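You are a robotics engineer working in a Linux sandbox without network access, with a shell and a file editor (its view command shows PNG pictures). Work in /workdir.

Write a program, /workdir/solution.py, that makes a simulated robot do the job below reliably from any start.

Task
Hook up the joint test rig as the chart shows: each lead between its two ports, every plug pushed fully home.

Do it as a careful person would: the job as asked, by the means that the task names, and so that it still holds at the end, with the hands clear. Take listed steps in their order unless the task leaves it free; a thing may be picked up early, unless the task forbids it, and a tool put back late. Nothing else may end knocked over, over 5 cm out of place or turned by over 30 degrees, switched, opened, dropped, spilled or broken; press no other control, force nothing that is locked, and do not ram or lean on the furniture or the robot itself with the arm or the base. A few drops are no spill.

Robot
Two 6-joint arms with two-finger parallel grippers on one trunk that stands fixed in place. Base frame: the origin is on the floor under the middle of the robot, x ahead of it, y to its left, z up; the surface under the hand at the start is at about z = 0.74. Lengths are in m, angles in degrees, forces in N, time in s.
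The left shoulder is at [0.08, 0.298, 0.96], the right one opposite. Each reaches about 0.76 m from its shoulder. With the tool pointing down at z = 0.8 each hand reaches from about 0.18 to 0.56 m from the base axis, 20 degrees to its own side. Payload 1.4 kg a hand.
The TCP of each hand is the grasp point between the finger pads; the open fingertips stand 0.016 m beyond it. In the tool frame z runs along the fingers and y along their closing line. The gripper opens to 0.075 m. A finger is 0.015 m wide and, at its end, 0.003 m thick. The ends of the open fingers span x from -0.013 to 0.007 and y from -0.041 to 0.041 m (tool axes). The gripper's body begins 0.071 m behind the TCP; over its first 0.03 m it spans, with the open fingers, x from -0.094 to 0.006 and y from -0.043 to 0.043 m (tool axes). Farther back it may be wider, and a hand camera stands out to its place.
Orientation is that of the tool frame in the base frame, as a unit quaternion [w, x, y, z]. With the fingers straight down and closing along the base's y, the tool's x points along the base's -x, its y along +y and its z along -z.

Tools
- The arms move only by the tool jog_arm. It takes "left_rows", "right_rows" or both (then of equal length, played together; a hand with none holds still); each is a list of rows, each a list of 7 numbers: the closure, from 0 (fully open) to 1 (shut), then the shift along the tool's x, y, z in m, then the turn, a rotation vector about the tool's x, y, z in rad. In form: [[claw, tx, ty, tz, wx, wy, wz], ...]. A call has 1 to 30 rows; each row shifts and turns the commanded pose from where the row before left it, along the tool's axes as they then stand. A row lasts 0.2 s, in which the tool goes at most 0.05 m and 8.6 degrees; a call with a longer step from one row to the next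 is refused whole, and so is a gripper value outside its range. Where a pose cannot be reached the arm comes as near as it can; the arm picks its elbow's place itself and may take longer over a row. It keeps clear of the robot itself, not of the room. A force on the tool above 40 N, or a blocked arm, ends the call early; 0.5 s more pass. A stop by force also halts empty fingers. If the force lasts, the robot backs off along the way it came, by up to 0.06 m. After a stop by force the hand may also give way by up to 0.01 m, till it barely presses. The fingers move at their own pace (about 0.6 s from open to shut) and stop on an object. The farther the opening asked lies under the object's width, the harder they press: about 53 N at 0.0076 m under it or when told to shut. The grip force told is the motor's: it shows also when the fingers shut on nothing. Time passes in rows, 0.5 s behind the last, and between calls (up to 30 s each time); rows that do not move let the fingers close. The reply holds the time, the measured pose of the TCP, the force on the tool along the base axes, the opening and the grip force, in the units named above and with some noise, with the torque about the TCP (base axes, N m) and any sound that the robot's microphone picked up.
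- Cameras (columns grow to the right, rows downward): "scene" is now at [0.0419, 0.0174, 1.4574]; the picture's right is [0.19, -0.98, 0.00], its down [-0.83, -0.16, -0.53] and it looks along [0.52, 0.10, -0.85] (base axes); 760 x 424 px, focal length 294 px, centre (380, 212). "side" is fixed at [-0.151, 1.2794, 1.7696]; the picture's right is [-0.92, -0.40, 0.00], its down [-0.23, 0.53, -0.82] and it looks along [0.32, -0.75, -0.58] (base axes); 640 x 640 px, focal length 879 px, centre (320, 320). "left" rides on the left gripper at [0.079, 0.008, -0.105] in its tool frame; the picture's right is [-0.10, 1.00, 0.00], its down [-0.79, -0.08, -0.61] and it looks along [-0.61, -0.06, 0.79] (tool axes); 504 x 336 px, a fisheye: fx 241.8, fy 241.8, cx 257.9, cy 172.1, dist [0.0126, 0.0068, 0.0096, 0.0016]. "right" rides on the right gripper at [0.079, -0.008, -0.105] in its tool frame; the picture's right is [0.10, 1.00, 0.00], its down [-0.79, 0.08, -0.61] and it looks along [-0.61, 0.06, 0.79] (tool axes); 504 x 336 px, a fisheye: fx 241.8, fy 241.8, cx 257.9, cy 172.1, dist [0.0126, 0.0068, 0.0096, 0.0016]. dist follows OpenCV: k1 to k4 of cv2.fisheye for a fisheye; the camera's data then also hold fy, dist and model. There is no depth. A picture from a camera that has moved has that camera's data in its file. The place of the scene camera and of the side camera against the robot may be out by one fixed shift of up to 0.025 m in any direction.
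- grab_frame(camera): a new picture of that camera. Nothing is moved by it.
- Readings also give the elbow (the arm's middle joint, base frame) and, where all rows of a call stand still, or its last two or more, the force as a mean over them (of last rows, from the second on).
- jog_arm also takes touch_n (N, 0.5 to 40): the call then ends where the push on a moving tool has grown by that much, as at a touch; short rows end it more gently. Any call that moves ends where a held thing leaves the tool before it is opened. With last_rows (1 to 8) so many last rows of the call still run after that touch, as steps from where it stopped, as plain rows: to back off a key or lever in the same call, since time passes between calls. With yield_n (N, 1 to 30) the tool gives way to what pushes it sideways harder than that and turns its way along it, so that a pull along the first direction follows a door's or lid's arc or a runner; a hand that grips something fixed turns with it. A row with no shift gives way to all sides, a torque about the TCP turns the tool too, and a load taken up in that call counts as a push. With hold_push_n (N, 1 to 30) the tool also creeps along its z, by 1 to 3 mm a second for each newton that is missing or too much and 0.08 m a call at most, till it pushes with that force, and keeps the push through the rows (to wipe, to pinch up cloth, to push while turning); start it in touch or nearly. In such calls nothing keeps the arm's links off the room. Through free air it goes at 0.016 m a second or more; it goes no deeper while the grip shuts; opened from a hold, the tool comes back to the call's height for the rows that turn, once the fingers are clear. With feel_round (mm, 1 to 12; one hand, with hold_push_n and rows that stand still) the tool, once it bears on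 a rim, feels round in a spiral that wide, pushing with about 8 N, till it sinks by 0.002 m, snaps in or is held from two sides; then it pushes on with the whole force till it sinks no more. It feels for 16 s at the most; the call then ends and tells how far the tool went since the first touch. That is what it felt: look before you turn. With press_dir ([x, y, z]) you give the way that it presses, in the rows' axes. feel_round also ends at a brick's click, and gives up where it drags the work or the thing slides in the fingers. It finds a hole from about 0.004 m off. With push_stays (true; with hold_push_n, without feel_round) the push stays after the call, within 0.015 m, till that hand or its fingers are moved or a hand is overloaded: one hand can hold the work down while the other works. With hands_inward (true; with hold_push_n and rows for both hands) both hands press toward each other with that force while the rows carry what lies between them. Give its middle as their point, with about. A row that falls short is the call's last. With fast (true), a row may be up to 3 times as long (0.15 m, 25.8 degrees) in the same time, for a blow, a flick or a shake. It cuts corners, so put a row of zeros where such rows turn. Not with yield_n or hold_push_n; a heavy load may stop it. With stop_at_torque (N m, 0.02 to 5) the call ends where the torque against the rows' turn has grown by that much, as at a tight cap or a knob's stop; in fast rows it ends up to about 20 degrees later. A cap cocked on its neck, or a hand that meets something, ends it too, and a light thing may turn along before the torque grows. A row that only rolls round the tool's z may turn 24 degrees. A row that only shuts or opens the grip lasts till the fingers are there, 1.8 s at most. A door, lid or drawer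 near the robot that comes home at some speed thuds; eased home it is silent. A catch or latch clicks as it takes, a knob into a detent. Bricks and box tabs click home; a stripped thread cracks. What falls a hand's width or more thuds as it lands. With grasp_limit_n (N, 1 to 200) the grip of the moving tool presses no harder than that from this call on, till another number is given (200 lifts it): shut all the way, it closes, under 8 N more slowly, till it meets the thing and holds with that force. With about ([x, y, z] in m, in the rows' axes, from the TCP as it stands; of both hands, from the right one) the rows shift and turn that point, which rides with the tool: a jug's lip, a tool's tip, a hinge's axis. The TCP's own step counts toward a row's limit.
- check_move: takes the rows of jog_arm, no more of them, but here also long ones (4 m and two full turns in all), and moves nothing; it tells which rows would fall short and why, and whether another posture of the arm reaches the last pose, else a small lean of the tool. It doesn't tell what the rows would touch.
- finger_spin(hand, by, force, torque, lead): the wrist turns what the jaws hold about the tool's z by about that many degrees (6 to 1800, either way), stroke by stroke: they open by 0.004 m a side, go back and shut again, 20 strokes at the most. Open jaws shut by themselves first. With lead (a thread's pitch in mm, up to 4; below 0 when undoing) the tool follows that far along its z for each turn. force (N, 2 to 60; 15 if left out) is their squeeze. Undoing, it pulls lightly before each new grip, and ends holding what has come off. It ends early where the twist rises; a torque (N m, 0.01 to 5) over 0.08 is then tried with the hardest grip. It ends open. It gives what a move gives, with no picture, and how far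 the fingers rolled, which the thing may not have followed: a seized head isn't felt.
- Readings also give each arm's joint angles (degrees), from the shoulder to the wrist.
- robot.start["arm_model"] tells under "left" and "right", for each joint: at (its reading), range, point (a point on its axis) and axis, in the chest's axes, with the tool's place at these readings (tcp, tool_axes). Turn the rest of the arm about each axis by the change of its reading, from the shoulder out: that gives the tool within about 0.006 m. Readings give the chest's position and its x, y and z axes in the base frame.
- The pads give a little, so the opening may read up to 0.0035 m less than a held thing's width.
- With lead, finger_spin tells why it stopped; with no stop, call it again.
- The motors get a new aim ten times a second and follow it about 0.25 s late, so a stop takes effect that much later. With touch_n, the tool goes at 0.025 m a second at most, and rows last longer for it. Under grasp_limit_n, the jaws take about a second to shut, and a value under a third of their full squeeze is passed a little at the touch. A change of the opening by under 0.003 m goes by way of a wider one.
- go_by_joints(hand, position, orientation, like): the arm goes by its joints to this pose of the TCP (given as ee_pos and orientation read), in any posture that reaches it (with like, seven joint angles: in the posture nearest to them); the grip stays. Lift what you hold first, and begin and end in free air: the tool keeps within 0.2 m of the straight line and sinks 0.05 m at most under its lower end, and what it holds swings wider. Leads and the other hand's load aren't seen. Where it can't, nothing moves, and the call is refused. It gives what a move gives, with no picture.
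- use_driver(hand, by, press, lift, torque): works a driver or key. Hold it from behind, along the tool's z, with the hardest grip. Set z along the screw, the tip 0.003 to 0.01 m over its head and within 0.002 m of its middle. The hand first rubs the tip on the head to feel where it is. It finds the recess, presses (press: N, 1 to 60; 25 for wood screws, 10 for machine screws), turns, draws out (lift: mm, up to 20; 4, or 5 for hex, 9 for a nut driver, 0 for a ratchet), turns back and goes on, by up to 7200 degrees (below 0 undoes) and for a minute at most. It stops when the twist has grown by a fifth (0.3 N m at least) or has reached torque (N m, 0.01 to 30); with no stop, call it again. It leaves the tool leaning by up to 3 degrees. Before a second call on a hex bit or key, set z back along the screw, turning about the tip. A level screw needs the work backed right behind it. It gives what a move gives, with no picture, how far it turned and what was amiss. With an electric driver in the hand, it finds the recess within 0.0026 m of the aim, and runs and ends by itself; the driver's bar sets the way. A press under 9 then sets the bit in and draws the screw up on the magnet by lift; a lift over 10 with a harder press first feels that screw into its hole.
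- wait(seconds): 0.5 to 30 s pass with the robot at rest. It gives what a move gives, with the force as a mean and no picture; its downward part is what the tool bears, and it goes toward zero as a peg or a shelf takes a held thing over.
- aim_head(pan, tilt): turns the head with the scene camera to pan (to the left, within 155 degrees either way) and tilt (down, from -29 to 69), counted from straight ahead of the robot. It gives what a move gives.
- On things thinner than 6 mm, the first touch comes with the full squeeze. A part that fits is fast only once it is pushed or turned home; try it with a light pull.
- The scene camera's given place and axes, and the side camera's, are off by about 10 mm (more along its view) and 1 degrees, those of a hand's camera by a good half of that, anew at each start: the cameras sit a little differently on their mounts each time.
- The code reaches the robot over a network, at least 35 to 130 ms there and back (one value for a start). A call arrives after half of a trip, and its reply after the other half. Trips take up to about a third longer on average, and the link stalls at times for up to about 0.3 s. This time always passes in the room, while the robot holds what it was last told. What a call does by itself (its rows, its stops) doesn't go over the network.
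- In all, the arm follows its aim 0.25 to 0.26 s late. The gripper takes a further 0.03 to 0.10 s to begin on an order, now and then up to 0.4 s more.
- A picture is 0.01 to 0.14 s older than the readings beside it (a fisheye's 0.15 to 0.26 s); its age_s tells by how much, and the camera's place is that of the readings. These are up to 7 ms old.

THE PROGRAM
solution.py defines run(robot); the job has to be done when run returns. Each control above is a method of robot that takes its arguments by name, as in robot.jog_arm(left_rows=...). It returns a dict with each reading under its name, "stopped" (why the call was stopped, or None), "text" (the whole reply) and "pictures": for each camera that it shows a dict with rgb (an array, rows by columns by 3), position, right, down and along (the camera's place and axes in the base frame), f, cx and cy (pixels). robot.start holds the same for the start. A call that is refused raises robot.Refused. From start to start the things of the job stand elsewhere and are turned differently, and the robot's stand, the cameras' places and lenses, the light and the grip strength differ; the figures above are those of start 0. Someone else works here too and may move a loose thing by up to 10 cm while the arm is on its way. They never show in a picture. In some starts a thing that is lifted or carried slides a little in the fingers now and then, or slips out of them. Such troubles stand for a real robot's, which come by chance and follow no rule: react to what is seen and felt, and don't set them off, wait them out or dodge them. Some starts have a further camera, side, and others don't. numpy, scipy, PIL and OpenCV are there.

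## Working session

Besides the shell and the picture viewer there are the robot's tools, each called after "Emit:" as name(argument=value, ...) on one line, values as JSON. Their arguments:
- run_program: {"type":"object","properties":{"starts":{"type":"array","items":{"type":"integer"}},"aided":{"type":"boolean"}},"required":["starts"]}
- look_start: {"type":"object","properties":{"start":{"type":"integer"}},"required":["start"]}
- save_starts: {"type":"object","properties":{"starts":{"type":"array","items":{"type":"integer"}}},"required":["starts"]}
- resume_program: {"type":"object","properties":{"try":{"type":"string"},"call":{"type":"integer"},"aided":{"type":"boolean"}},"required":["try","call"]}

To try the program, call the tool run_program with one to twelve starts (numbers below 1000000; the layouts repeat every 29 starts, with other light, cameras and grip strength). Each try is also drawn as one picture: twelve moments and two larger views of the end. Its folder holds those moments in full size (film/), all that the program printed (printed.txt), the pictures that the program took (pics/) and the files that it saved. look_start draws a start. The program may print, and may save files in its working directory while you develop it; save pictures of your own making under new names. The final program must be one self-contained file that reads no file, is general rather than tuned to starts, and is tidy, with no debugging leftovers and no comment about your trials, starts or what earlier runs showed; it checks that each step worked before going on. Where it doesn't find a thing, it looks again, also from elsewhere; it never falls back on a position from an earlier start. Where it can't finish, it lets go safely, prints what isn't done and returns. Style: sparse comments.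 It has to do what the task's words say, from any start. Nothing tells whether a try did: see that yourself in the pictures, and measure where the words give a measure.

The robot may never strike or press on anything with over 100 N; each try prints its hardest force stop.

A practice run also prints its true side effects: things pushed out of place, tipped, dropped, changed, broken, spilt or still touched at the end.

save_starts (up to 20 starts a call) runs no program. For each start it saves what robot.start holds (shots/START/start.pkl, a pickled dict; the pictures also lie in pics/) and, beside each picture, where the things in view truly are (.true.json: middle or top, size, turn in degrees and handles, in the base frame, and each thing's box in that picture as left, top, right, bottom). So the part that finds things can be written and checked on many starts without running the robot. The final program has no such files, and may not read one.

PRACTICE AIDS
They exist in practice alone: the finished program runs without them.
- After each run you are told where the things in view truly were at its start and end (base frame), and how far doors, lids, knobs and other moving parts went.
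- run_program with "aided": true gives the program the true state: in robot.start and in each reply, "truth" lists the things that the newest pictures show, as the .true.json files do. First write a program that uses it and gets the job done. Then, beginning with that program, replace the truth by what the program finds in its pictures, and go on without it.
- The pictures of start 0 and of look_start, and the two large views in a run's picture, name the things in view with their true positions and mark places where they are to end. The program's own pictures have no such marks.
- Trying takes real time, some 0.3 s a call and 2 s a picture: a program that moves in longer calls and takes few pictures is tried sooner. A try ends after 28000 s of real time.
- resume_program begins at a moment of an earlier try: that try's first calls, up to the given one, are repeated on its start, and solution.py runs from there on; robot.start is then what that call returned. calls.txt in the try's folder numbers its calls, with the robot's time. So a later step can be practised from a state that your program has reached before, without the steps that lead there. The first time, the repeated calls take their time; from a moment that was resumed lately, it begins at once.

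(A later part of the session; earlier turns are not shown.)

Emit:
run_program(starts=[167,196,225,105,134,107,90,92,112,141,117,120])

```text
start 167: the program ran to its end; ended at 1317 s after 696 calls; force stops 0; side effects: none; picture: runs/029_start167/film.png
truly, at the start (base frame, m): orange lead middle [0.317, 0.157, 0.745]; orange plug middle [0.448, 0.182, 0.748], turned -96.0 degrees; orange plug middle [0.438, 0.101, 0.748], turned -99.0 degrees; green lead middle [0.356, -0.185, 0.745]; green plug middle [0.449, -0.095, 0.748], turned -63.0 degrees; green plug middle [0.486, -0.155, 0.748], turned -62.0 degrees; grey lead middle [0.337, 0.242, 0.745]; grey plug middle [0.443, 0.322, 0.748], turned -70.0 degrees; grey plug middle [0.47, 0.247, 0.749], turned -72.0 degrees; yellow lead middle [0.321, -0.234, 0.744]; yellow plug middle [0.453, -0.205, 0.749], turned -97.0 degrees; yellow plug middle [0.438, -0.304, 0.748], turned -101.0 degrees; blue lead middle [0.341, 0.02, 0.744]; blue plug middle [0.472, 0.041, 0.748], turned -99.0 degrees; blue plug middle [0.46, -0.038, 0.748], turned -99.0 degrees; manifold middle [0.308, -0.448, 0.746], turned -80.0 degrees
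truly, at the end (base frame, m): orange lead middle [0.413, 0.187, 0.756]; orange plug middle [0.534, 0.274, 0.775], turned -90.0 degrees; orange plug middle [0.534, 0.097, 0.775], turned -90.0 degrees; green lead middle [0.412, 0.14, 0.758]; green plug middle [0.533, 0.229, 0.774], turned -90.0 degrees; green plug middle [0.533, 0.053, 0.774], turned -90.0 degrees; grey lead middle [0.413, 0.094, 0.761]; grey plug middle [0.533, 0.009, 0.775], turned 90.0 degrees; grey plug middle [0.533, 0.183, 0.775], turned 91.0 degrees; yellow lead middle [0.41, -0.103, 0.761]; yellow plug middle [0.533, -0.171, 0.775], turned 90.0 degrees; yellow plug middle [0.533, -0.035, 0.775], turned 89.0 degrees; blue lead middle [0.415, -0.175, 0.756]; blue plug middle [0.533, -0.08, 0.775], turned -89.0 degrees; blue plug middle [0.533, -0.271, 0.775], turned -90.0 degrees; manifold middle [0.308, -0.448, 0.746], turned -80.0 degrees
All ten plugs are home.

start 196: the program ran to its end; ended at 1724 s after 838 calls; force stops 0; side effects: none; picture: runs/029_start196/film.png
truly, at the start (base frame, m): orange lead middle [0.317, 0.157, 0.745]; orange plug middle [0.448, 0.182, 0.748], turned -96.0 degrees; orange plug middle [0.438, 0.101, 0.748], turned -99.0 degrees; green lead middle [0.356, -0.185, 0.745]; green plug middle [0.449, -0.095, 0.748], turned -63.0 degrees; green plug middle [0.486, -0.155, 0.748], turned -62.0 degrees; grey lead middle [0.337, 0.242, 0.745]; grey plug middle [0.443, 0.322, 0.748], turned -70.0 degrees; grey plug middle [0.47, 0.247, 0.749], turned -72.0 degrees; yellow lead middle [0.321, -0.234, 0.744]; yellow plug middle [0.453, -0.205, 0.749], turned -97.0 degrees; yellow plug middle [0.438, -0.304, 0.748], turned -101.0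 degrees; blue lead middle [0.341, 0.02, 0.744]; blue plug middle [0.472, 0.041, 0.748], turned -99.0 degrees; blue plug middle [0.46, -0.038, 0.748], turned -99.0 degrees; manifold middle [0.308, -0.448, 0.746], turned -80.0 degrees
truly, at the end (base frame, m): orange lead middle [0.414, 0.185, 0.756]; orange plug middle [0.534, 0.274, 0.775], turned -90.0 degrees; orange plug middle [0.534, 0.097, 0.775], turned -90.0 degrees; green lead middle [0.412, 0.141, 0.758]; green plug middle [0.533, 0.229, 0.774], turned -90.0 degrees; green plug middle [0.533, 0.053, 0.775], turned -91.0 degrees; grey lead middle [0.413, 0.096, 0.761]; grey plug middle [0.533, 0.009, 0.775], turned 90.0 degrees; grey plug middle [0.533, 0.184, 0.775], turned 90.0 degrees; yellow lead middle [0.411, -0.099, 0.76]; yellow plug middle [0.533, -0.171, 0.775], turned 90.0 degrees; yellow plug middle [0.533, -0.035, 0.775], turned 90.0 degrees; blue lead middle [0.418, -0.162, 0.762]; blue plug middle [0.533, -0.079, 0.775], turned -90.0 degrees; blue plug middle [0.533, -0.271, 0.775], turned -91.0 degrees; manifold middle [0.308, -0.448, 0.746], turned -80.0 degrees
All ten plugs are home.

start 225: the program ran to its end; ended at 1019 s after 509 calls; force stops 0; side effects: none; picture: runs/029_start225/film.png
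truly, at the start (base frame, m): orange lead middle [0.317, 0.157, 0.745]; orange plug middle [0.448, 0.182, 0.748], turned -96.0 degrees; orange plug middle [0.438, 0.102, 0.748], turned -99.0 degrees; green lead middle [0.356, -0.184, 0.745]; green plug middle [0.449, -0.095, 0.748], turned -63.0 degrees; green plug middle [0.486, -0.154, 0.748], turned -62.0 degrees; grey lead middle [0.337, 0.243, 0.745]; grey plug middle [0.442, 0.322, 0.748], turned -70.0 degrees; grey plug middle [0.469, 0.247, 0.749], turned -72.0 degrees; yellow lead middle [0.321, -0.234, 0.744]; yellow plug middle [0.453, -0.205, 0.749], turned -97.0 degrees; yellow plug middle [0.438, -0.304, 0.748], turned -101.0 degrees; blue lead middle [0.341, 0.02, 0.744]; blue plug middle [0.472, 0.041, 0.748], turned -99.0 degrees; blue plug middle [0.46, -0.038, 0.748], turned -99.0 degrees; manifold middle [0.308, -0.448, 0.746], turned -80.0 degrees
truly, at the end (base frame, m): orange lead middle [0.413, 0.185, 0.757]; orange plug middle [0.534, 0.274, 0.775], turned -90.0 degrees; orange plug middle [0.534, 0.097, 0.775], turned -90.0 degrees; green lead middle [0.412, 0.14, 0.758]; green plug middle [0.533, 0.229, 0.774], turned -89.0 degrees; green plug middle [0.533, 0.053, 0.774], turned -89.0 degrees; grey lead middle [0.413, 0.096, 0.762]; grey plug middle [0.533, 0.009, 0.775], turned 90.0 degrees; grey plug middle [0.533, 0.184, 0.775], turned 91.0 degrees; yellow lead middle [0.41, -0.104, 0.757]; yellow plug middle [0.533, -0.035, 0.775], turned -91.0 degrees; yellow plug middle [0.533, -0.171, 0.775], turned -89.0 degrees; blue lead middle [0.415, -0.173, 0.756]; blue plug middle [0.533, -0.079, 0.775], turned -90.0 degrees; blue plug middle [0.533, -0.271, 0.775], turned -90.0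 degrees; manifold middle [0.308, -0.448, 0.746], turned -80.0 degrees
All ten plugs are home.

start 105: the program ran to its end; ended at 1076 s after 546 calls; force stops 0; side effects: none; picture: runs/029_start105/film.png
truly, at the start (base frame, m): orange lead middle [0.261, 0.072, 0.743]; orange plug middle [0.391, 0.099, 0.748], turned -96.0 degrees; orange plug middle [0.383, 0.02, 0.748], turned -96.0 degrees; green lead middle [0.374, -0.111, 0.744]; green plug middle [0.5, -0.07, 0.748], turned -89.0 degrees; green plug middle [0.501, -0.15, 0.748], turned -89.0 degrees; grey lead middle [0.337, 0.216, 0.744]; grey plug middle [0.469, 0.232, 0.748], turned -101.0 degrees; grey plug middle [0.454, 0.153, 0.748], turned -101.0 degrees; yellow lead middle [0.357, -0.274, 0.744]; yellow plug middle [0.473, -0.209, 0.748], turned -78.0 degrees; yellow plug middle [0.489, -0.287, 0.748], turned -78.0 degrees; blue lead middle [0.36, 0.066, 0.746]; blue plug middle [0.492, 0.066, 0.748], turned -110.0 degrees; blue plug middle [0.464, -0.008, 0.748], turned -110.0 degrees; manifold middle [0.308, -0.448, 0.746], turned -80.0 degrees
truly, at the end (base frame, m): orange lead middle [0.413, 0.185, 0.756]; orange plug middle [0.534, 0.274, 0.775], turned -90.0 degrees; orange plug middle [0.534, 0.097, 0.775], turned -91.0 degrees; green lead middle [0.412, 0.141, 0.76]; green plug middle [0.533, 0.229, 0.775], turned -90.0 degrees; green plug middle [0.533, 0.053, 0.775], turned -90.0 degrees; grey lead middle [0.413, 0.096, 0.758]; grey plug middle [0.534, 0.184, 0.775], turned -90.0 degrees; grey plug middle [0.533, 0.009, 0.775], turned -91.0 degrees; yellow lead middle [0.41, -0.1, 0.756]; yellow plug middle [0.533, -0.035, 0.775], turned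 -90.0 degrees; yellow plug middle [0.533, -0.171, 0.775], turned -90.0 degrees; blue lead middle [0.416, -0.178, 0.756]; blue plug middle [0.533, -0.079, 0.775], turned -90.0 degrees; blue plug middle [0.533, -0.271, 0.775], turned -91.0 degrees; manifold middle [0.308, -0.448, 0.746], turned -80.0 degrees
All ten plugs are home.

start 134: the program ran to its end; ended at 955 s after 495 calls; force stops 0; side effects: none; picture: runs/029_start134/film.png
truly, at the start (base frame, m): orange lead middle [0.261, 0.072, 0.743]; orange plug middle [0.391, 0.099, 0.748], turned -96.0 degrees; orange plug middle [0.383, 0.02, 0.748], turned -96.0 degrees; green lead middle [0.374, -0.111, 0.744]; green plug middle [0.5, -0.07, 0.748], turned -89.0 degrees; green plug middle [0.501, -0.15, 0.748], turned -89.0 degrees; grey lead middle [0.337, 0.216, 0.744]; grey plug middle [0.469, 0.232, 0.748], turned -101.0 degrees; grey plug middle [0.454, 0.153, 0.748], turned -101.0 degrees; yellow lead middle [0.357, -0.274, 0.744]; yellow plug middle [0.473, -0.209, 0.748], turned -78.0 degrees; yellow plug middle [0.489, -0.287, 0.748], turned -78.0 degrees; blue lead middle [0.36, 0.066, 0.746]; blue plug middle [0.492, 0.066, 0.748], turned -110.0 degrees; blue plug middle [0.464, -0.008, 0.748], turned -110.0 degrees; manifold middle [0.308, -0.448, 0.746], turned -80.0 degrees
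truly, at the end (base frame, m): orange lead middle [0.413, 0.185, 0.757]; orange plug middle [0.534, 0.274, 0.775], turned -90.0 degrees; orange plug middle [0.534, 0.097, 0.775], turned -90.0 degrees; green lead middle [0.412, 0.141, 0.759]; green plug middle [0.534, 0.229, 0.775], turned -90.0 degrees; green plug middle [0.533, 0.053, 0.774], turned -90.0 degrees; grey lead middle [0.413, 0.097, 0.758]; grey plug middle [0.534, 0.184, 0.775], turned -90.0 degrees; grey plug middle [0.533, 0.009, 0.775], turned -91.0 degrees; yellow lead middle [0.41, -0.1, 0.756]; yellow plug middle [0.533, -0.035, 0.775], turned -90.0 degrees; yellow plug middle [0.533, -0.171, 0.774], turned -91.0 degrees; blue lead middle [0.416, -0.179, 0.757]; blue plug middle [0.533, -0.079, 0.775], turned -90.0 degrees; blue plug middle [0.533, -0.271, 0.775], turned -90.0 degrees; manifold middle [0.308, -0.448, 0.746], turned -80.0 degrees
All ten plugs are home.

start 107: the program ran to its end; ended at 1220 s after 624 calls; force stops 0; side effects: none; picture: runs/029_start107/film.png
truly, at the start (base frame, m): orange lead middle [0.333, 0.184, 0.747]; orange plug middle [0.469, 0.182, 0.749], turned -110.0 degrees; orange plug middle [0.44, 0.109, 0.748], turned -104.0 degrees; green lead middle [0.291, 0.004, 0.745]; green plug middle [0.419, 0.041, 0.748], turned -91.0 degrees; green plug middle [0.416, -0.046, 0.749], turned -95.0 degrees; grey lead middle [0.366, 0.209, 0.745]; grey plug middle [0.455, 0.309, 0.748], turned -57.0 degrees; grey plug middle [0.494, 0.239, 0.748], turned -58.0 degrees; yellow lead middle [0.367, -0.024, 0.744]; yellow plug middle [0.499, -0.028, 0.748], turned -110.0 degrees; yellow plug middle [0.472, -0.103, 0.748], turned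 -107.0 degrees; blue lead middle [0.363, 0.111, 0.745]; blue plug middle [0.485, 0.146, 0.749], turned -94.0 degrees; blue plug middle [0.492, 0.068, 0.748], turned -92.0 degrees; manifold middle [0.308, -0.348, 0.746], turned -80.0 degrees
truly, at the end (base frame, m): orange lead middle [0.413, 0.286, 0.756]; orange plug middle [0.533, 0.374, 0.775], turned -90.0 degrees; orange plug middle [0.533, 0.197, 0.775], turned -90.0 degrees; green lead middle [0.412, 0.242, 0.758]; green plug middle [0.533, 0.329, 0.774], turned -90.0 degrees; green plug middle [0.533, 0.153, 0.774], turned -90.0 degrees; grey lead middle [0.413, 0.195, 0.757]; grey plug middle [0.533, 0.284, 0.775], turned -89.0 degrees; grey plug middle [0.533, 0.109, 0.775], turned -90.0 degrees; yellow lead middle [0.41, -0.006, 0.757]; yellow plug middle [0.533, 0.065, 0.775], turned -89.0 degrees; yellow plug middle [0.533, -0.071, 0.775], turned -90.0 degrees; blue lead middle [0.415, -0.073, 0.756]; blue plug middle [0.533, 0.021, 0.775], turned -90.0 degrees; blue plug middle [0.533, -0.171, 0.775], turned -91.0 degrees; coupling middle [0.308, -0.468, 0.749], turned -70.0 degrees
All ten plugs are home.

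start 90: the program ran to its end; ended at 847 s after 439 calls; force stops 0; side effects: none; picture: runs/029_start90/film.png
truly, at the start (base frame, m): orange lead middle [0.344, 0.022, 0.748]; orange plug middle [0.457, 0.092, 0.748], turned -81.0 degrees; orange plug middle [0.471, 0.013, 0.748], turned -78.0 degrees; green lead middle [0.273, -0.007, 0.745]; green plug middle [0.402, 0.015, 0.749], turned -100.0 degrees; green plug middle [0.394, -0.068, 0.748], turned -99.0 degrees; grey lead middle [0.287, 0.152, 0.744]; grey plug middle [0.394, 0.23, 0.748], turned -71.0 degrees; grey plug middle [0.419, 0.154, 0.748], turned -71.0 degrees; yellow lead middle [0.306, -0.133, 0.744]; yellow plug middle [0.439, -0.122, 0.748], turned -103.0 degrees; yellow plug middle [0.42, -0.2, 0.748], turned -103.0 degrees; blue lead middle [0.344, 0.013, 0.744]; blue plug middle [0.471, 0.052, 0.748], turned -91.0 degrees; blue plug middle [0.47, -0.028, 0.748], turned -91.0 degrees; manifold middle [0.308, -0.448, 0.746], turned -80.0 degrees
truly, at the end (base frame, m): orange lead middle [0.416, 0.179, 0.758]; orange plug middle [0.533, 0.274, 0.774], turned -89.0 degrees; orange plug middle [0.534, 0.097, 0.775], turned -90.0 degrees; green lead middle [0.412, 0.141, 0.759]; green plug middle [0.533, 0.229, 0.774], turned -89.0 degrees; green plug middle [0.533, 0.053, 0.775], turned -90.0 degrees; grey lead middle [0.415, 0.102, 0.756]; grey plug middle [0.533, 0.184, 0.775], turned -89.0 degrees; grey plug middle [0.533, 0.009, 0.775], turned -91.0 degrees; yellow lead middle [0.41, -0.106, 0.756]; yellow plug middle [0.533, -0.035, 0.775], turned -90.0 degrees; yellow plug middle [0.533, -0.171, 0.775], turned -90.0 degrees; blue lead middle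 [0.415, -0.174, 0.757]; blue plug middle [0.533, -0.079, 0.775], turned -89.0 degrees; blue plug middle [0.533, -0.271, 0.775], turned -91.0 degrees; manifold middle [0.308, -0.448, 0.746], turned -80.0 degrees
All ten plugs are home.

start 92: the program ran to its end; ended at 1412 s after 697 calls; force stops 0; side effects: none; picture: runs/029_start92/film.png
truly, at the start (base frame, m): orange lead middle [0.309, 0.165, 0.745]; orange plug middle [0.44, 0.166, 0.748], turned -107.0 degrees; orange plug middle [0.421, 0.094, 0.748], turned -106.0 degrees; green lead middle [0.271, -0.07, 0.744]; green plug middle [0.405, -0.106, 0.748], turned -121.0 degrees; green plug middle [0.352, -0.166, 0.748], turned -118.0 degrees; grey lead middle [0.256, 0.208, 0.744]; grey plug middle [0.34, 0.312, 0.748], turned -55.0 degrees; grey plug middle [0.372, 0.256, 0.749], turned -49.0 degrees; yellow lead middle [0.307, -0.245, 0.744]; yellow plug middle [0.436, -0.214, 0.748], turned -94.0 degrees; yellow plug middle [0.431, -0.293, 0.748], turned -94.0 degrees; blue lead middle [0.279, -0.031, 0.747]; blue plug middle [0.391, 0.04, 0.748], turned -75.0 degrees; blue plug middle [0.407, -0.027, 0.749], turned -70.0 degrees; manifold middle [0.258, -0.448, 0.746], turned -80.0 degrees
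truly, at the end (base frame, m): orange lead middle [0.363, 0.191, 0.76]; orange plug middle [0.484, 0.274, 0.775], turned -90.0 degrees; orange plug middle [0.484, 0.097, 0.775], turned -71.0 degrees; green lead middle [0.362, 0.141, 0.758]; green plug middle [0.483, 0.229, 0.775], turned -90.0 degrees; green plug middle [0.483, 0.053, 0.774], turned -90.0 degrees; grey lead middle [0.363, 0.093, 0.764]; grey plug middle [0.483, 0.009, 0.775], turned 90.0 degrees; grey plug middle [0.483, 0.183, 0.775], turned 92.0 degrees; yellow lead middle [0.36, -0.103, 0.757]; yellow plug middle [0.483, -0.035, 0.775], turned -90.0 degrees; yellow plug middle [0.483, -0.171, 0.775], turned -90.0 degrees; blue lead middle [0.364, -0.175, 0.758]; blue plug middle [0.483, -0.079, 0.775], turned -90.0 degrees; blue plug middle [0.483, -0.271, 0.775], turned -90.0 degrees; manifold middle [0.258, -0.448, 0.746], turned -80.0 degrees
All ten plugs are home.

start 112: the program ran to its end; ended at 884 s after 443 calls; force stops 0; side effects: none; picture: runs/029_start112/film.png
truly, at the start (base frame, m): orange lead middle [0.373, 0.223, 0.746]; orange plug middle [0.507, 0.211, 0.749], turned -110.0 degrees; orange plug middle [0.474, 0.139, 0.748], turned -112.0 degrees; green lead middle [0.353, -0.079, 0.744]; green plug middle [0.474, -0.025, 0.748], turned -83.0 degrees; green plug middle [0.483, -0.105, 0.748], turned -83.0 degrees; grey lead middle [0.367, 0.268, 0.744]; grey plug middle [0.46, 0.365, 0.748], turned -61.0 degrees; grey plug middle [0.495, 0.291, 0.748], turned -62.0 degrees; yellow lead middle [0.362, -0.254, 0.744]; yellow plug middle [0.458, -0.162, 0.748], turned -64.0 degrees; yellow plug middle [0.493, -0.234, 0.748], turned -64.0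 degrees; blue lead middle [0.361, 0.024, 0.744]; blue plug middle [0.468, 0.102, 0.748], turned -73.0 degrees; blue plug middle [0.494, 0.029, 0.748], turned -70.0 degrees; manifold middle [0.308, -0.398, 0.746], turned -80.0 degrees
truly, at the end (base frame, m): orange lead middle [0.413, 0.237, 0.757]; orange plug middle [0.534, 0.324, 0.775], turned -90.0 degrees; orange plug middle [0.534, 0.147, 0.775], turned -90.0 degrees; green lead middle [0.414, 0.196, 0.757]; green plug middle [0.534, 0.279, 0.775], turned -90.0 degrees; green plug middle [0.533, 0.103, 0.775], turned -90.0 degrees; grey lead middle [0.413, 0.147, 0.759]; grey plug middle [0.533, 0.234, 0.775], turned -89.0 degrees; grey plug middle [0.533, 0.059, 0.775], turned -89.0 degrees; yellow lead middle [0.41, -0.052, 0.757]; yellow plug middle [0.533, 0.015, 0.775], turned -90.0 degrees; yellow plug middle [0.533, -0.121, 0.775], turned -90.0 degrees; blue lead middle [0.414, -0.124, 0.758]; blue plug middle [0.533, -0.029, 0.775], turned -90.0 degrees; blue plug middle [0.533, -0.221, 0.775], turned -90.0 degrees; manifold middle [0.308, -0.398, 0.746], turned -80.0 degrees
All ten plugs are home.

start 141: the program ran to its end; ended at 895 s after 460 calls; force stops 0; side effects: none; picture: runs/029_start141/film.png
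truly, at the start (base frame, m): orange lead middle [0.372, 0.223, 0.746]; orange plug middle [0.507, 0.211, 0.749], turned -110.0 degrees; orange plug middle [0.473, 0.139, 0.748], turned -112.0 degrees; green lead middle [0.353, -0.079, 0.744]; green plug middle [0.474, -0.025, 0.748], turned -83.0 degrees; green plug middle [0.483, -0.104, 0.748], turned -83.0 degrees; grey lead middle [0.367, 0.268, 0.744]; grey plug middle [0.46, 0.365, 0.748], turned -61.0 degrees; grey plug middle [0.495, 0.291, 0.748], turned -62.0 degrees; yellow lead middle [0.362, -0.254, 0.744]; yellow plug middle [0.458, -0.162, 0.748], turned -64.0 degrees; yellow plug middle [0.493, -0.234, 0.748], turned -64.0 degrees; blue lead middle [0.361, 0.024, 0.744]; blue plug middle [0.468, 0.102, 0.748], turned -73.0 degrees; blue plug middle [0.494, 0.029, 0.748], turned -70.0 degrees; manifold middle [0.308, -0.398, 0.746], turned -80.0 degrees
truly, at the end (base frame, m): orange lead middle [0.413, 0.238, 0.758]; orange plug middle [0.534, 0.324, 0.775], turned -90.0 degrees; orange plug middle [0.534, 0.147, 0.775], turned -90.0 degrees; green lead middle [0.414, 0.195, 0.757]; green plug middle [0.533, 0.278, 0.775], turned -88.0 degrees; green plug middle [0.533, 0.103, 0.775], turned -90.0 degrees; grey lead middle [0.413, 0.148, 0.758]; grey plug middle [0.533, 0.234, 0.775], turned -90.0 degrees; grey plug middle [0.533, 0.059, 0.775], turned -90.0 degrees; yellow lead middle [0.41, -0.052, 0.757]; yellow plug middle [0.533, 0.015, 0.775], turned -90.0 degrees; yellow plug middle [0.533, -0.121, 0.775], turned -90.0 degrees; blue lead middle [0.415, -0.123, 0.758]; blue plug middle [0.533, -0.029, 0.775], turned -90.0 degrees; blue plug middle [0.533, -0.221, 0.775], turned -90.0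 degrees; manifold middle [0.308, -0.398, 0.746], turned -80.0 degrees
All ten plugs are home.

start 117: the program ran to its end; ended at 879 s after 446 calls; force stops 0; side effects: none; picture: runs/029_start117/film.png
truly, at the start (base frame, m): orange lead middle [0.295, 0.226, 0.745]; orange plug middle [0.423, 0.266, 0.748], turned -90.0 degrees; orange plug middle [0.422, 0.184, 0.749], turned -91.0 degrees; green lead middle [0.266, 0.011, 0.743]; green plug middle [0.362, 0.102, 0.748], turned -64.0 degrees; green plug middle [0.397, 0.03, 0.748], turned -64.0 degrees; grey lead middle [0.247, 0.369, 0.743]; grey plug middle [0.379, 0.384, 0.748], turned -101.0 degrees; grey plug middle [0.364, 0.306, 0.748], turned -101.0 degrees; yellow lead middle [0.31, -0.202, 0.744]; yellow plug middle [0.404, -0.108, 0.748], turned -63.0 degrees; yellow plug middle [0.441, -0.18, 0.748], turned -63.0 degrees; blue lead middle [0.369, 0.186, 0.744]; blue plug middle [0.5, 0.164, 0.748], turned -118.0 degrees; blue plug middle [0.463, 0.093, 0.748], turned -117.0 degrees; manifold middle [0.308, -0.348, 0.746], turned -80.0 degrees
truly, at the end (base frame, m): orange lead middle [0.413, 0.285, 0.757]; orange plug middle [0.534, 0.374, 0.775], turned -90.0 degrees; orange plug middle [0.534, 0.197, 0.775], turned -90.0 degrees; green lead middle [0.413, 0.241, 0.759]; green plug middle [0.533, 0.329, 0.775], turned -89.0 degrees; green plug middle [0.533, 0.153, 0.775], turned -90.0 degrees; grey lead middle [0.413, 0.198, 0.756]; grey plug middle [0.533, 0.284, 0.775], turned -90.0 degrees; grey plug middle [0.533, 0.109, 0.775], turned -91.0 degrees; yellow lead middle [0.41, -0.004, 0.757]; yellow plug middle [0.533, 0.065, 0.775], turned -90.0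 degrees; yellow plug middle [0.533, -0.071, 0.775], turned -90.0 degrees; blue lead middle [0.414, -0.075, 0.758]; blue plug middle [0.533, 0.021, 0.775], turned -89.0 degrees; blue plug middle [0.533, -0.171, 0.774], turned -90.0 degrees; coupling middle [0.308, -0.468, 0.749], turned -70.0 degrees
All ten plugs are home.

start 120: the program ran to its end; ended at 944 s after 473 calls; force stops 0; side effects: none; picture: runs/029_start120/film.png
truly, at the start (base frame, m): orange lead middle [0.355, 0.091, 0.744]; orange plug middle [0.483, 0.118, 0.748], turned -98.0 degrees; orange plug middle [0.48, 0.038, 0.748], turned -98.0 degrees; green lead middle [0.29, -0.117, 0.744]; green plug middle [0.407, -0.052, 0.748], turned -78.0 degrees; green plug middle [0.42, -0.131, 0.748], turned -80.0 degrees; grey lead middle [0.329, 0.252, 0.746]; grey plug middle [0.44, 0.296, 0.75], turned 121.0 degrees; grey plug middle [0.437, 0.194, 0.749], turned 55.0 degrees; yellow lead middle [0.277, -0.215, 0.745]; yellow plug middle [0.409, -0.191, 0.749], turned -96.0 degrees; yellow plug middle [0.396, -0.268, 0.748], turned -97.0 degrees; blue lead middle [0.379, -0.168, 0.745]; blue plug middle [0.467, -0.064, 0.748], turned -68.0 degrees; blue plug middle [0.497, -0.138, 0.748], turned -68.0 degrees; manifold middle [0.308, -0.498, 0.746], turned -80.0 degrees
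truly, at the end (base frame, m): orange lead middle [0.413, 0.133, 0.76]; orange plug middle [0.534, 0.224, 0.775], turned -90.0 degrees; orange plug middle [0.534, 0.047, 0.775], turned -90.0 degrees; green lead middle [0.412, 0.089, 0.757]; green plug middle [0.533, 0.178, 0.775], turned -88.0 degrees; green plug middle [0.533, 0.003, 0.775], turned -91.0 degrees; grey lead middle [0.413, 0.046, 0.764]; grey plug middle [0.533, -0.041, 0.775], turned 90.0 degrees; grey plug middle [0.533, 0.134, 0.775], turned 90.0 degrees; yellow lead middle [0.41, -0.153, 0.757]; yellow plug middle [0.533, -0.085, 0.775], turned -90.0 degrees; yellow plug middle [0.533, -0.221, 0.775], turned -89.0 degrees; blue lead middle [0.418, -0.239, 0.758]; blue plug middle [0.533, -0.129, 0.775], turned -90.0 degrees; blue plug middle [0.533, -0.321, 0.775], turned -90.0 degrees; teal t-shirt middle [0.244, 0.553, 0.773]
All ten plugs are home.
```

```bash
cd /workdir && cp -r src src_v7 && wc -l src/*.py && cat mk.sh && cat dev_head.py && grep -n "log(\|note(\|peek(\|fmt(" src/*.py
```

```text
   208 src/a_base.py
   185 src/b_rig.py
    60 src/c_fingers.py
   282 src/d_plugs.py
   280 src/e_arm.py
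   108 src/f_grips.py
   216 src/g_plan.py
   650 src/h_job.py
  1989 total
cd /workdir; cat src/*.py dev_head.py $1 > solution.py; python -m py_compile solution.py; date


import pickle, time, builtins
np.set_printoptions(suppress=True, linewidth=200, precision=2)
SEEN = set(); LOG = []; TXT = open('log.txt', 'w'); CUR = {}
def print(*a):
    builtins.print(*a, file=TXT, flush=True)
    if str(a[0]).startswith(('seated', 'Not', 'All')): builtins.print(*a)
log = print
def peek(tag, arm=None):
    if arm: return note(tag, arm.look(CUR['job'].seated))
    return
    job = CUR['job']; scene = Picture(job.robot.grab_frame(camera='scene')['pictures']['scene']); scene.camera = job.head
    note(tag, scene)
class Rec:
    def __init__(s, robot): s.robot = robot; s.start = robot.start; s.Refused = robot.Refused; s.calls = 0
    def __getattr__(s, k):
        def call(**kw):
            s.calls += 1; r = getattr(s.robot, k)(**kw)
            if k == 'grab_frame': s.last = r; s.cam = kw['camera']
            else:
                s.clock = r.get('clock')
                for l in r['text'].split('\n'):
                    if l.strip() and not l.startswith(('clock', 'left_', 'right_', 'chest', 'head pan', 'heard: snap')) and (l[:25] not in SEEN or l.startswith('heard')): SEEN.add(l[:25]); print('   ', l[:200])
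            return r
        return call
def fmt(T):
    if isinstance(T, np.ndarray) and T.shape == (4, 4):
        return '[' + ' '.join(f'{v:.1f}' for v in np.r_[T[:3, 3] * 1e3, Rotation.from_matrix(T[:3, :3]).as_euler('xyz') / DEG]) + ']'
    if isinstance(T, list): return ''
    return f'{T:.2f}' if isinstance(T, (float, np.floating)) else str(T)
def note(tag, picture, colour=None, view=None, **kw):
    rec = CUR['rec']; job = CUR['job']; data = dict(rec.last['pictures'][rec.cam]); data['rgb'] = cv2.imencode('.png', data['rgb'])[1]
    e = dict(tag=tag, side=rec.cam, data=data, truth=rec.last.get('truth'), camera=picture.camera, support=getattr(picture, 'support', 0), seated=set(job.seated), colour=colour, view=view, call=rec.calls, **kw)
    for a in job.arms:
        if a.side == rec.cam: e.update(q=a.q, aim=a.aim, mount=a.mount, state=a.tracker.state.copy(), opening=a.opening, force=a.reply[a.side + '_ft_force'])
    print(f"  {len(LOG)} c{rec.calls} t{rec.clock:.0f} {tag} s{e['support']:.2f}", ' '.join(f'{k} {fmt(v)}' for k, v in kw.items()))
    LOG.append(e)
_init = Job.__init__
def init(self, robot): CUR['job'] = self; _init(self, robot)
Job.__init__ = init
_run = run
def run(robot):
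    CUR['rec'] = Rec(robot)
    try: _run(CUR['rec']); CUR['job'].survey()
    finally: pickle.dump(LOG, open('log.pkl', 'wb'))
src/a_base.py:98:        self.soft = np.log(cv2.GaussianBlur(self.rgb, (0, 0), 1.2) + 20)
src/b_rig.py:70:    colours = np.log(np.array([u[4] for u in UNITS] + [MAT_COLOUR]) + 20.0)
src/c_fingers.py:36:    bright = np.log(picture.rgb.mean(2) + 20)
src/d_plugs.py:80:        picture.layers[colour] = np.dstack([picture.maps[colour], others, picture.maps['black'], np.log(picture.rgb.mean(2) + 20)])
src/d_plugs.py:270:    note('refit', picture, colour, near, body=body, relief=relief, change=inverse(view) @ near)
src/d_plugs.py:277:    note('refit', picture, colour, far, body=far_body, gain=gain, change=inverse(view) @ far)
src/e_arm.py:136:        self.note(robot.start)
src/e_arm.py:142:    def note(self, reply):
src/e_arm.py:155:                self.note(self.robot.go_by_joints(hand=self.side, position=goal[:3, 3].tolist(), orientation=orientation))
src/e_arm.py:179:            self.note(self.robot.jog_arm(**{self.side + '_rows': rows[first:first + 30]}, **options))
src/e_arm.py:264:            log('  settle', offset() / MM)
src/e_arm.py:266:            log('  settle', offset() / MM)
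src/h_job.py:70:                log('head support', support)
src/h_job.py:132:        note('survey', scene, loose=[(p.colour, p.pose) for p in loose], scores=' '.join(f'{p.colour[:3]}{p.score:.2f}' for p in loose if p.score < 0.7))
src/h_job.py:158:                    note('search', picture)
src/h_job.py:175:        log('  inspect', port, seen, round(plug.pose[0, 3] / MM, 1), round(score, 2))
src/h_job.py:203:        note('sight', picture, plug.colour, view, body=body, relief=relief, plug=picture.camera @ view)
src/h_job.py:219:            note('lost', picture, score=score)
src/h_job.py:247:        note('held', picture, colour, view, held=GRIPS[0].tool @ arm.mount @ view, plug=picture.camera @ view)
src/h_job.py:258:        log('  grip', GRIPS.index(grip), round(cost(grip), 2), np.round(grip.covered(cables), 2))
src/h_job.py:281:            peek('entry', arm)
src/h_job.py:289:            log('  creep', height, error / MM)
src/h_job.py:300:            log('  width', round(arm.opening / MM, 1))
src/h_job.py:310:        note('grasp', picture, plug.colour, view, hidden=hidden, held=GRIPS[0].tool @ arm.mount @ view)
src/h_job.py:329:            peek('back', arm)
src/h_job.py:368:        peek('top')
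src/h_job.py:370:        peek('hang')
src/h_job.py:372:        peek('down')
src/h_job.py:397:        log('  lay down at', fmt(tool @ held))
src/h_job.py:423:                log('TROUBLE withdrawing', trouble)
src/h_job.py:448:        log('  before', ((arm.tool() @ held)[:3, 3] - mouth) / MM)
src/h_job.py:450:        log('  land', ((arm.tool() @ held)[:3, 3] - mouth) / MM)
src/h_job.py:468:            log('  push', force, snapped)
src/h_job.py:503:            log('  pull', most, fmt(arm.tool() @ held))
src/h_job.py:523:            log('  landing', round(float(cost), 2), round(inward, 2))
src/h_job.py:560:            log('  giving up:', trouble)
src/h_job.py:570:        log('  curl', round(curl / DEG))
src/h_job.py:587:        log('  order', round(float(plan.rest(plan.connected)[0]), 1), ' '.join(plan.rest(plan.connected)[1]))
src/h_job.py:607:        log(arm.side, plug.colour, port, fmt(plug.pose))
src/h_job.py:634:                log('TROUBLE', str(trouble)[:70])
```

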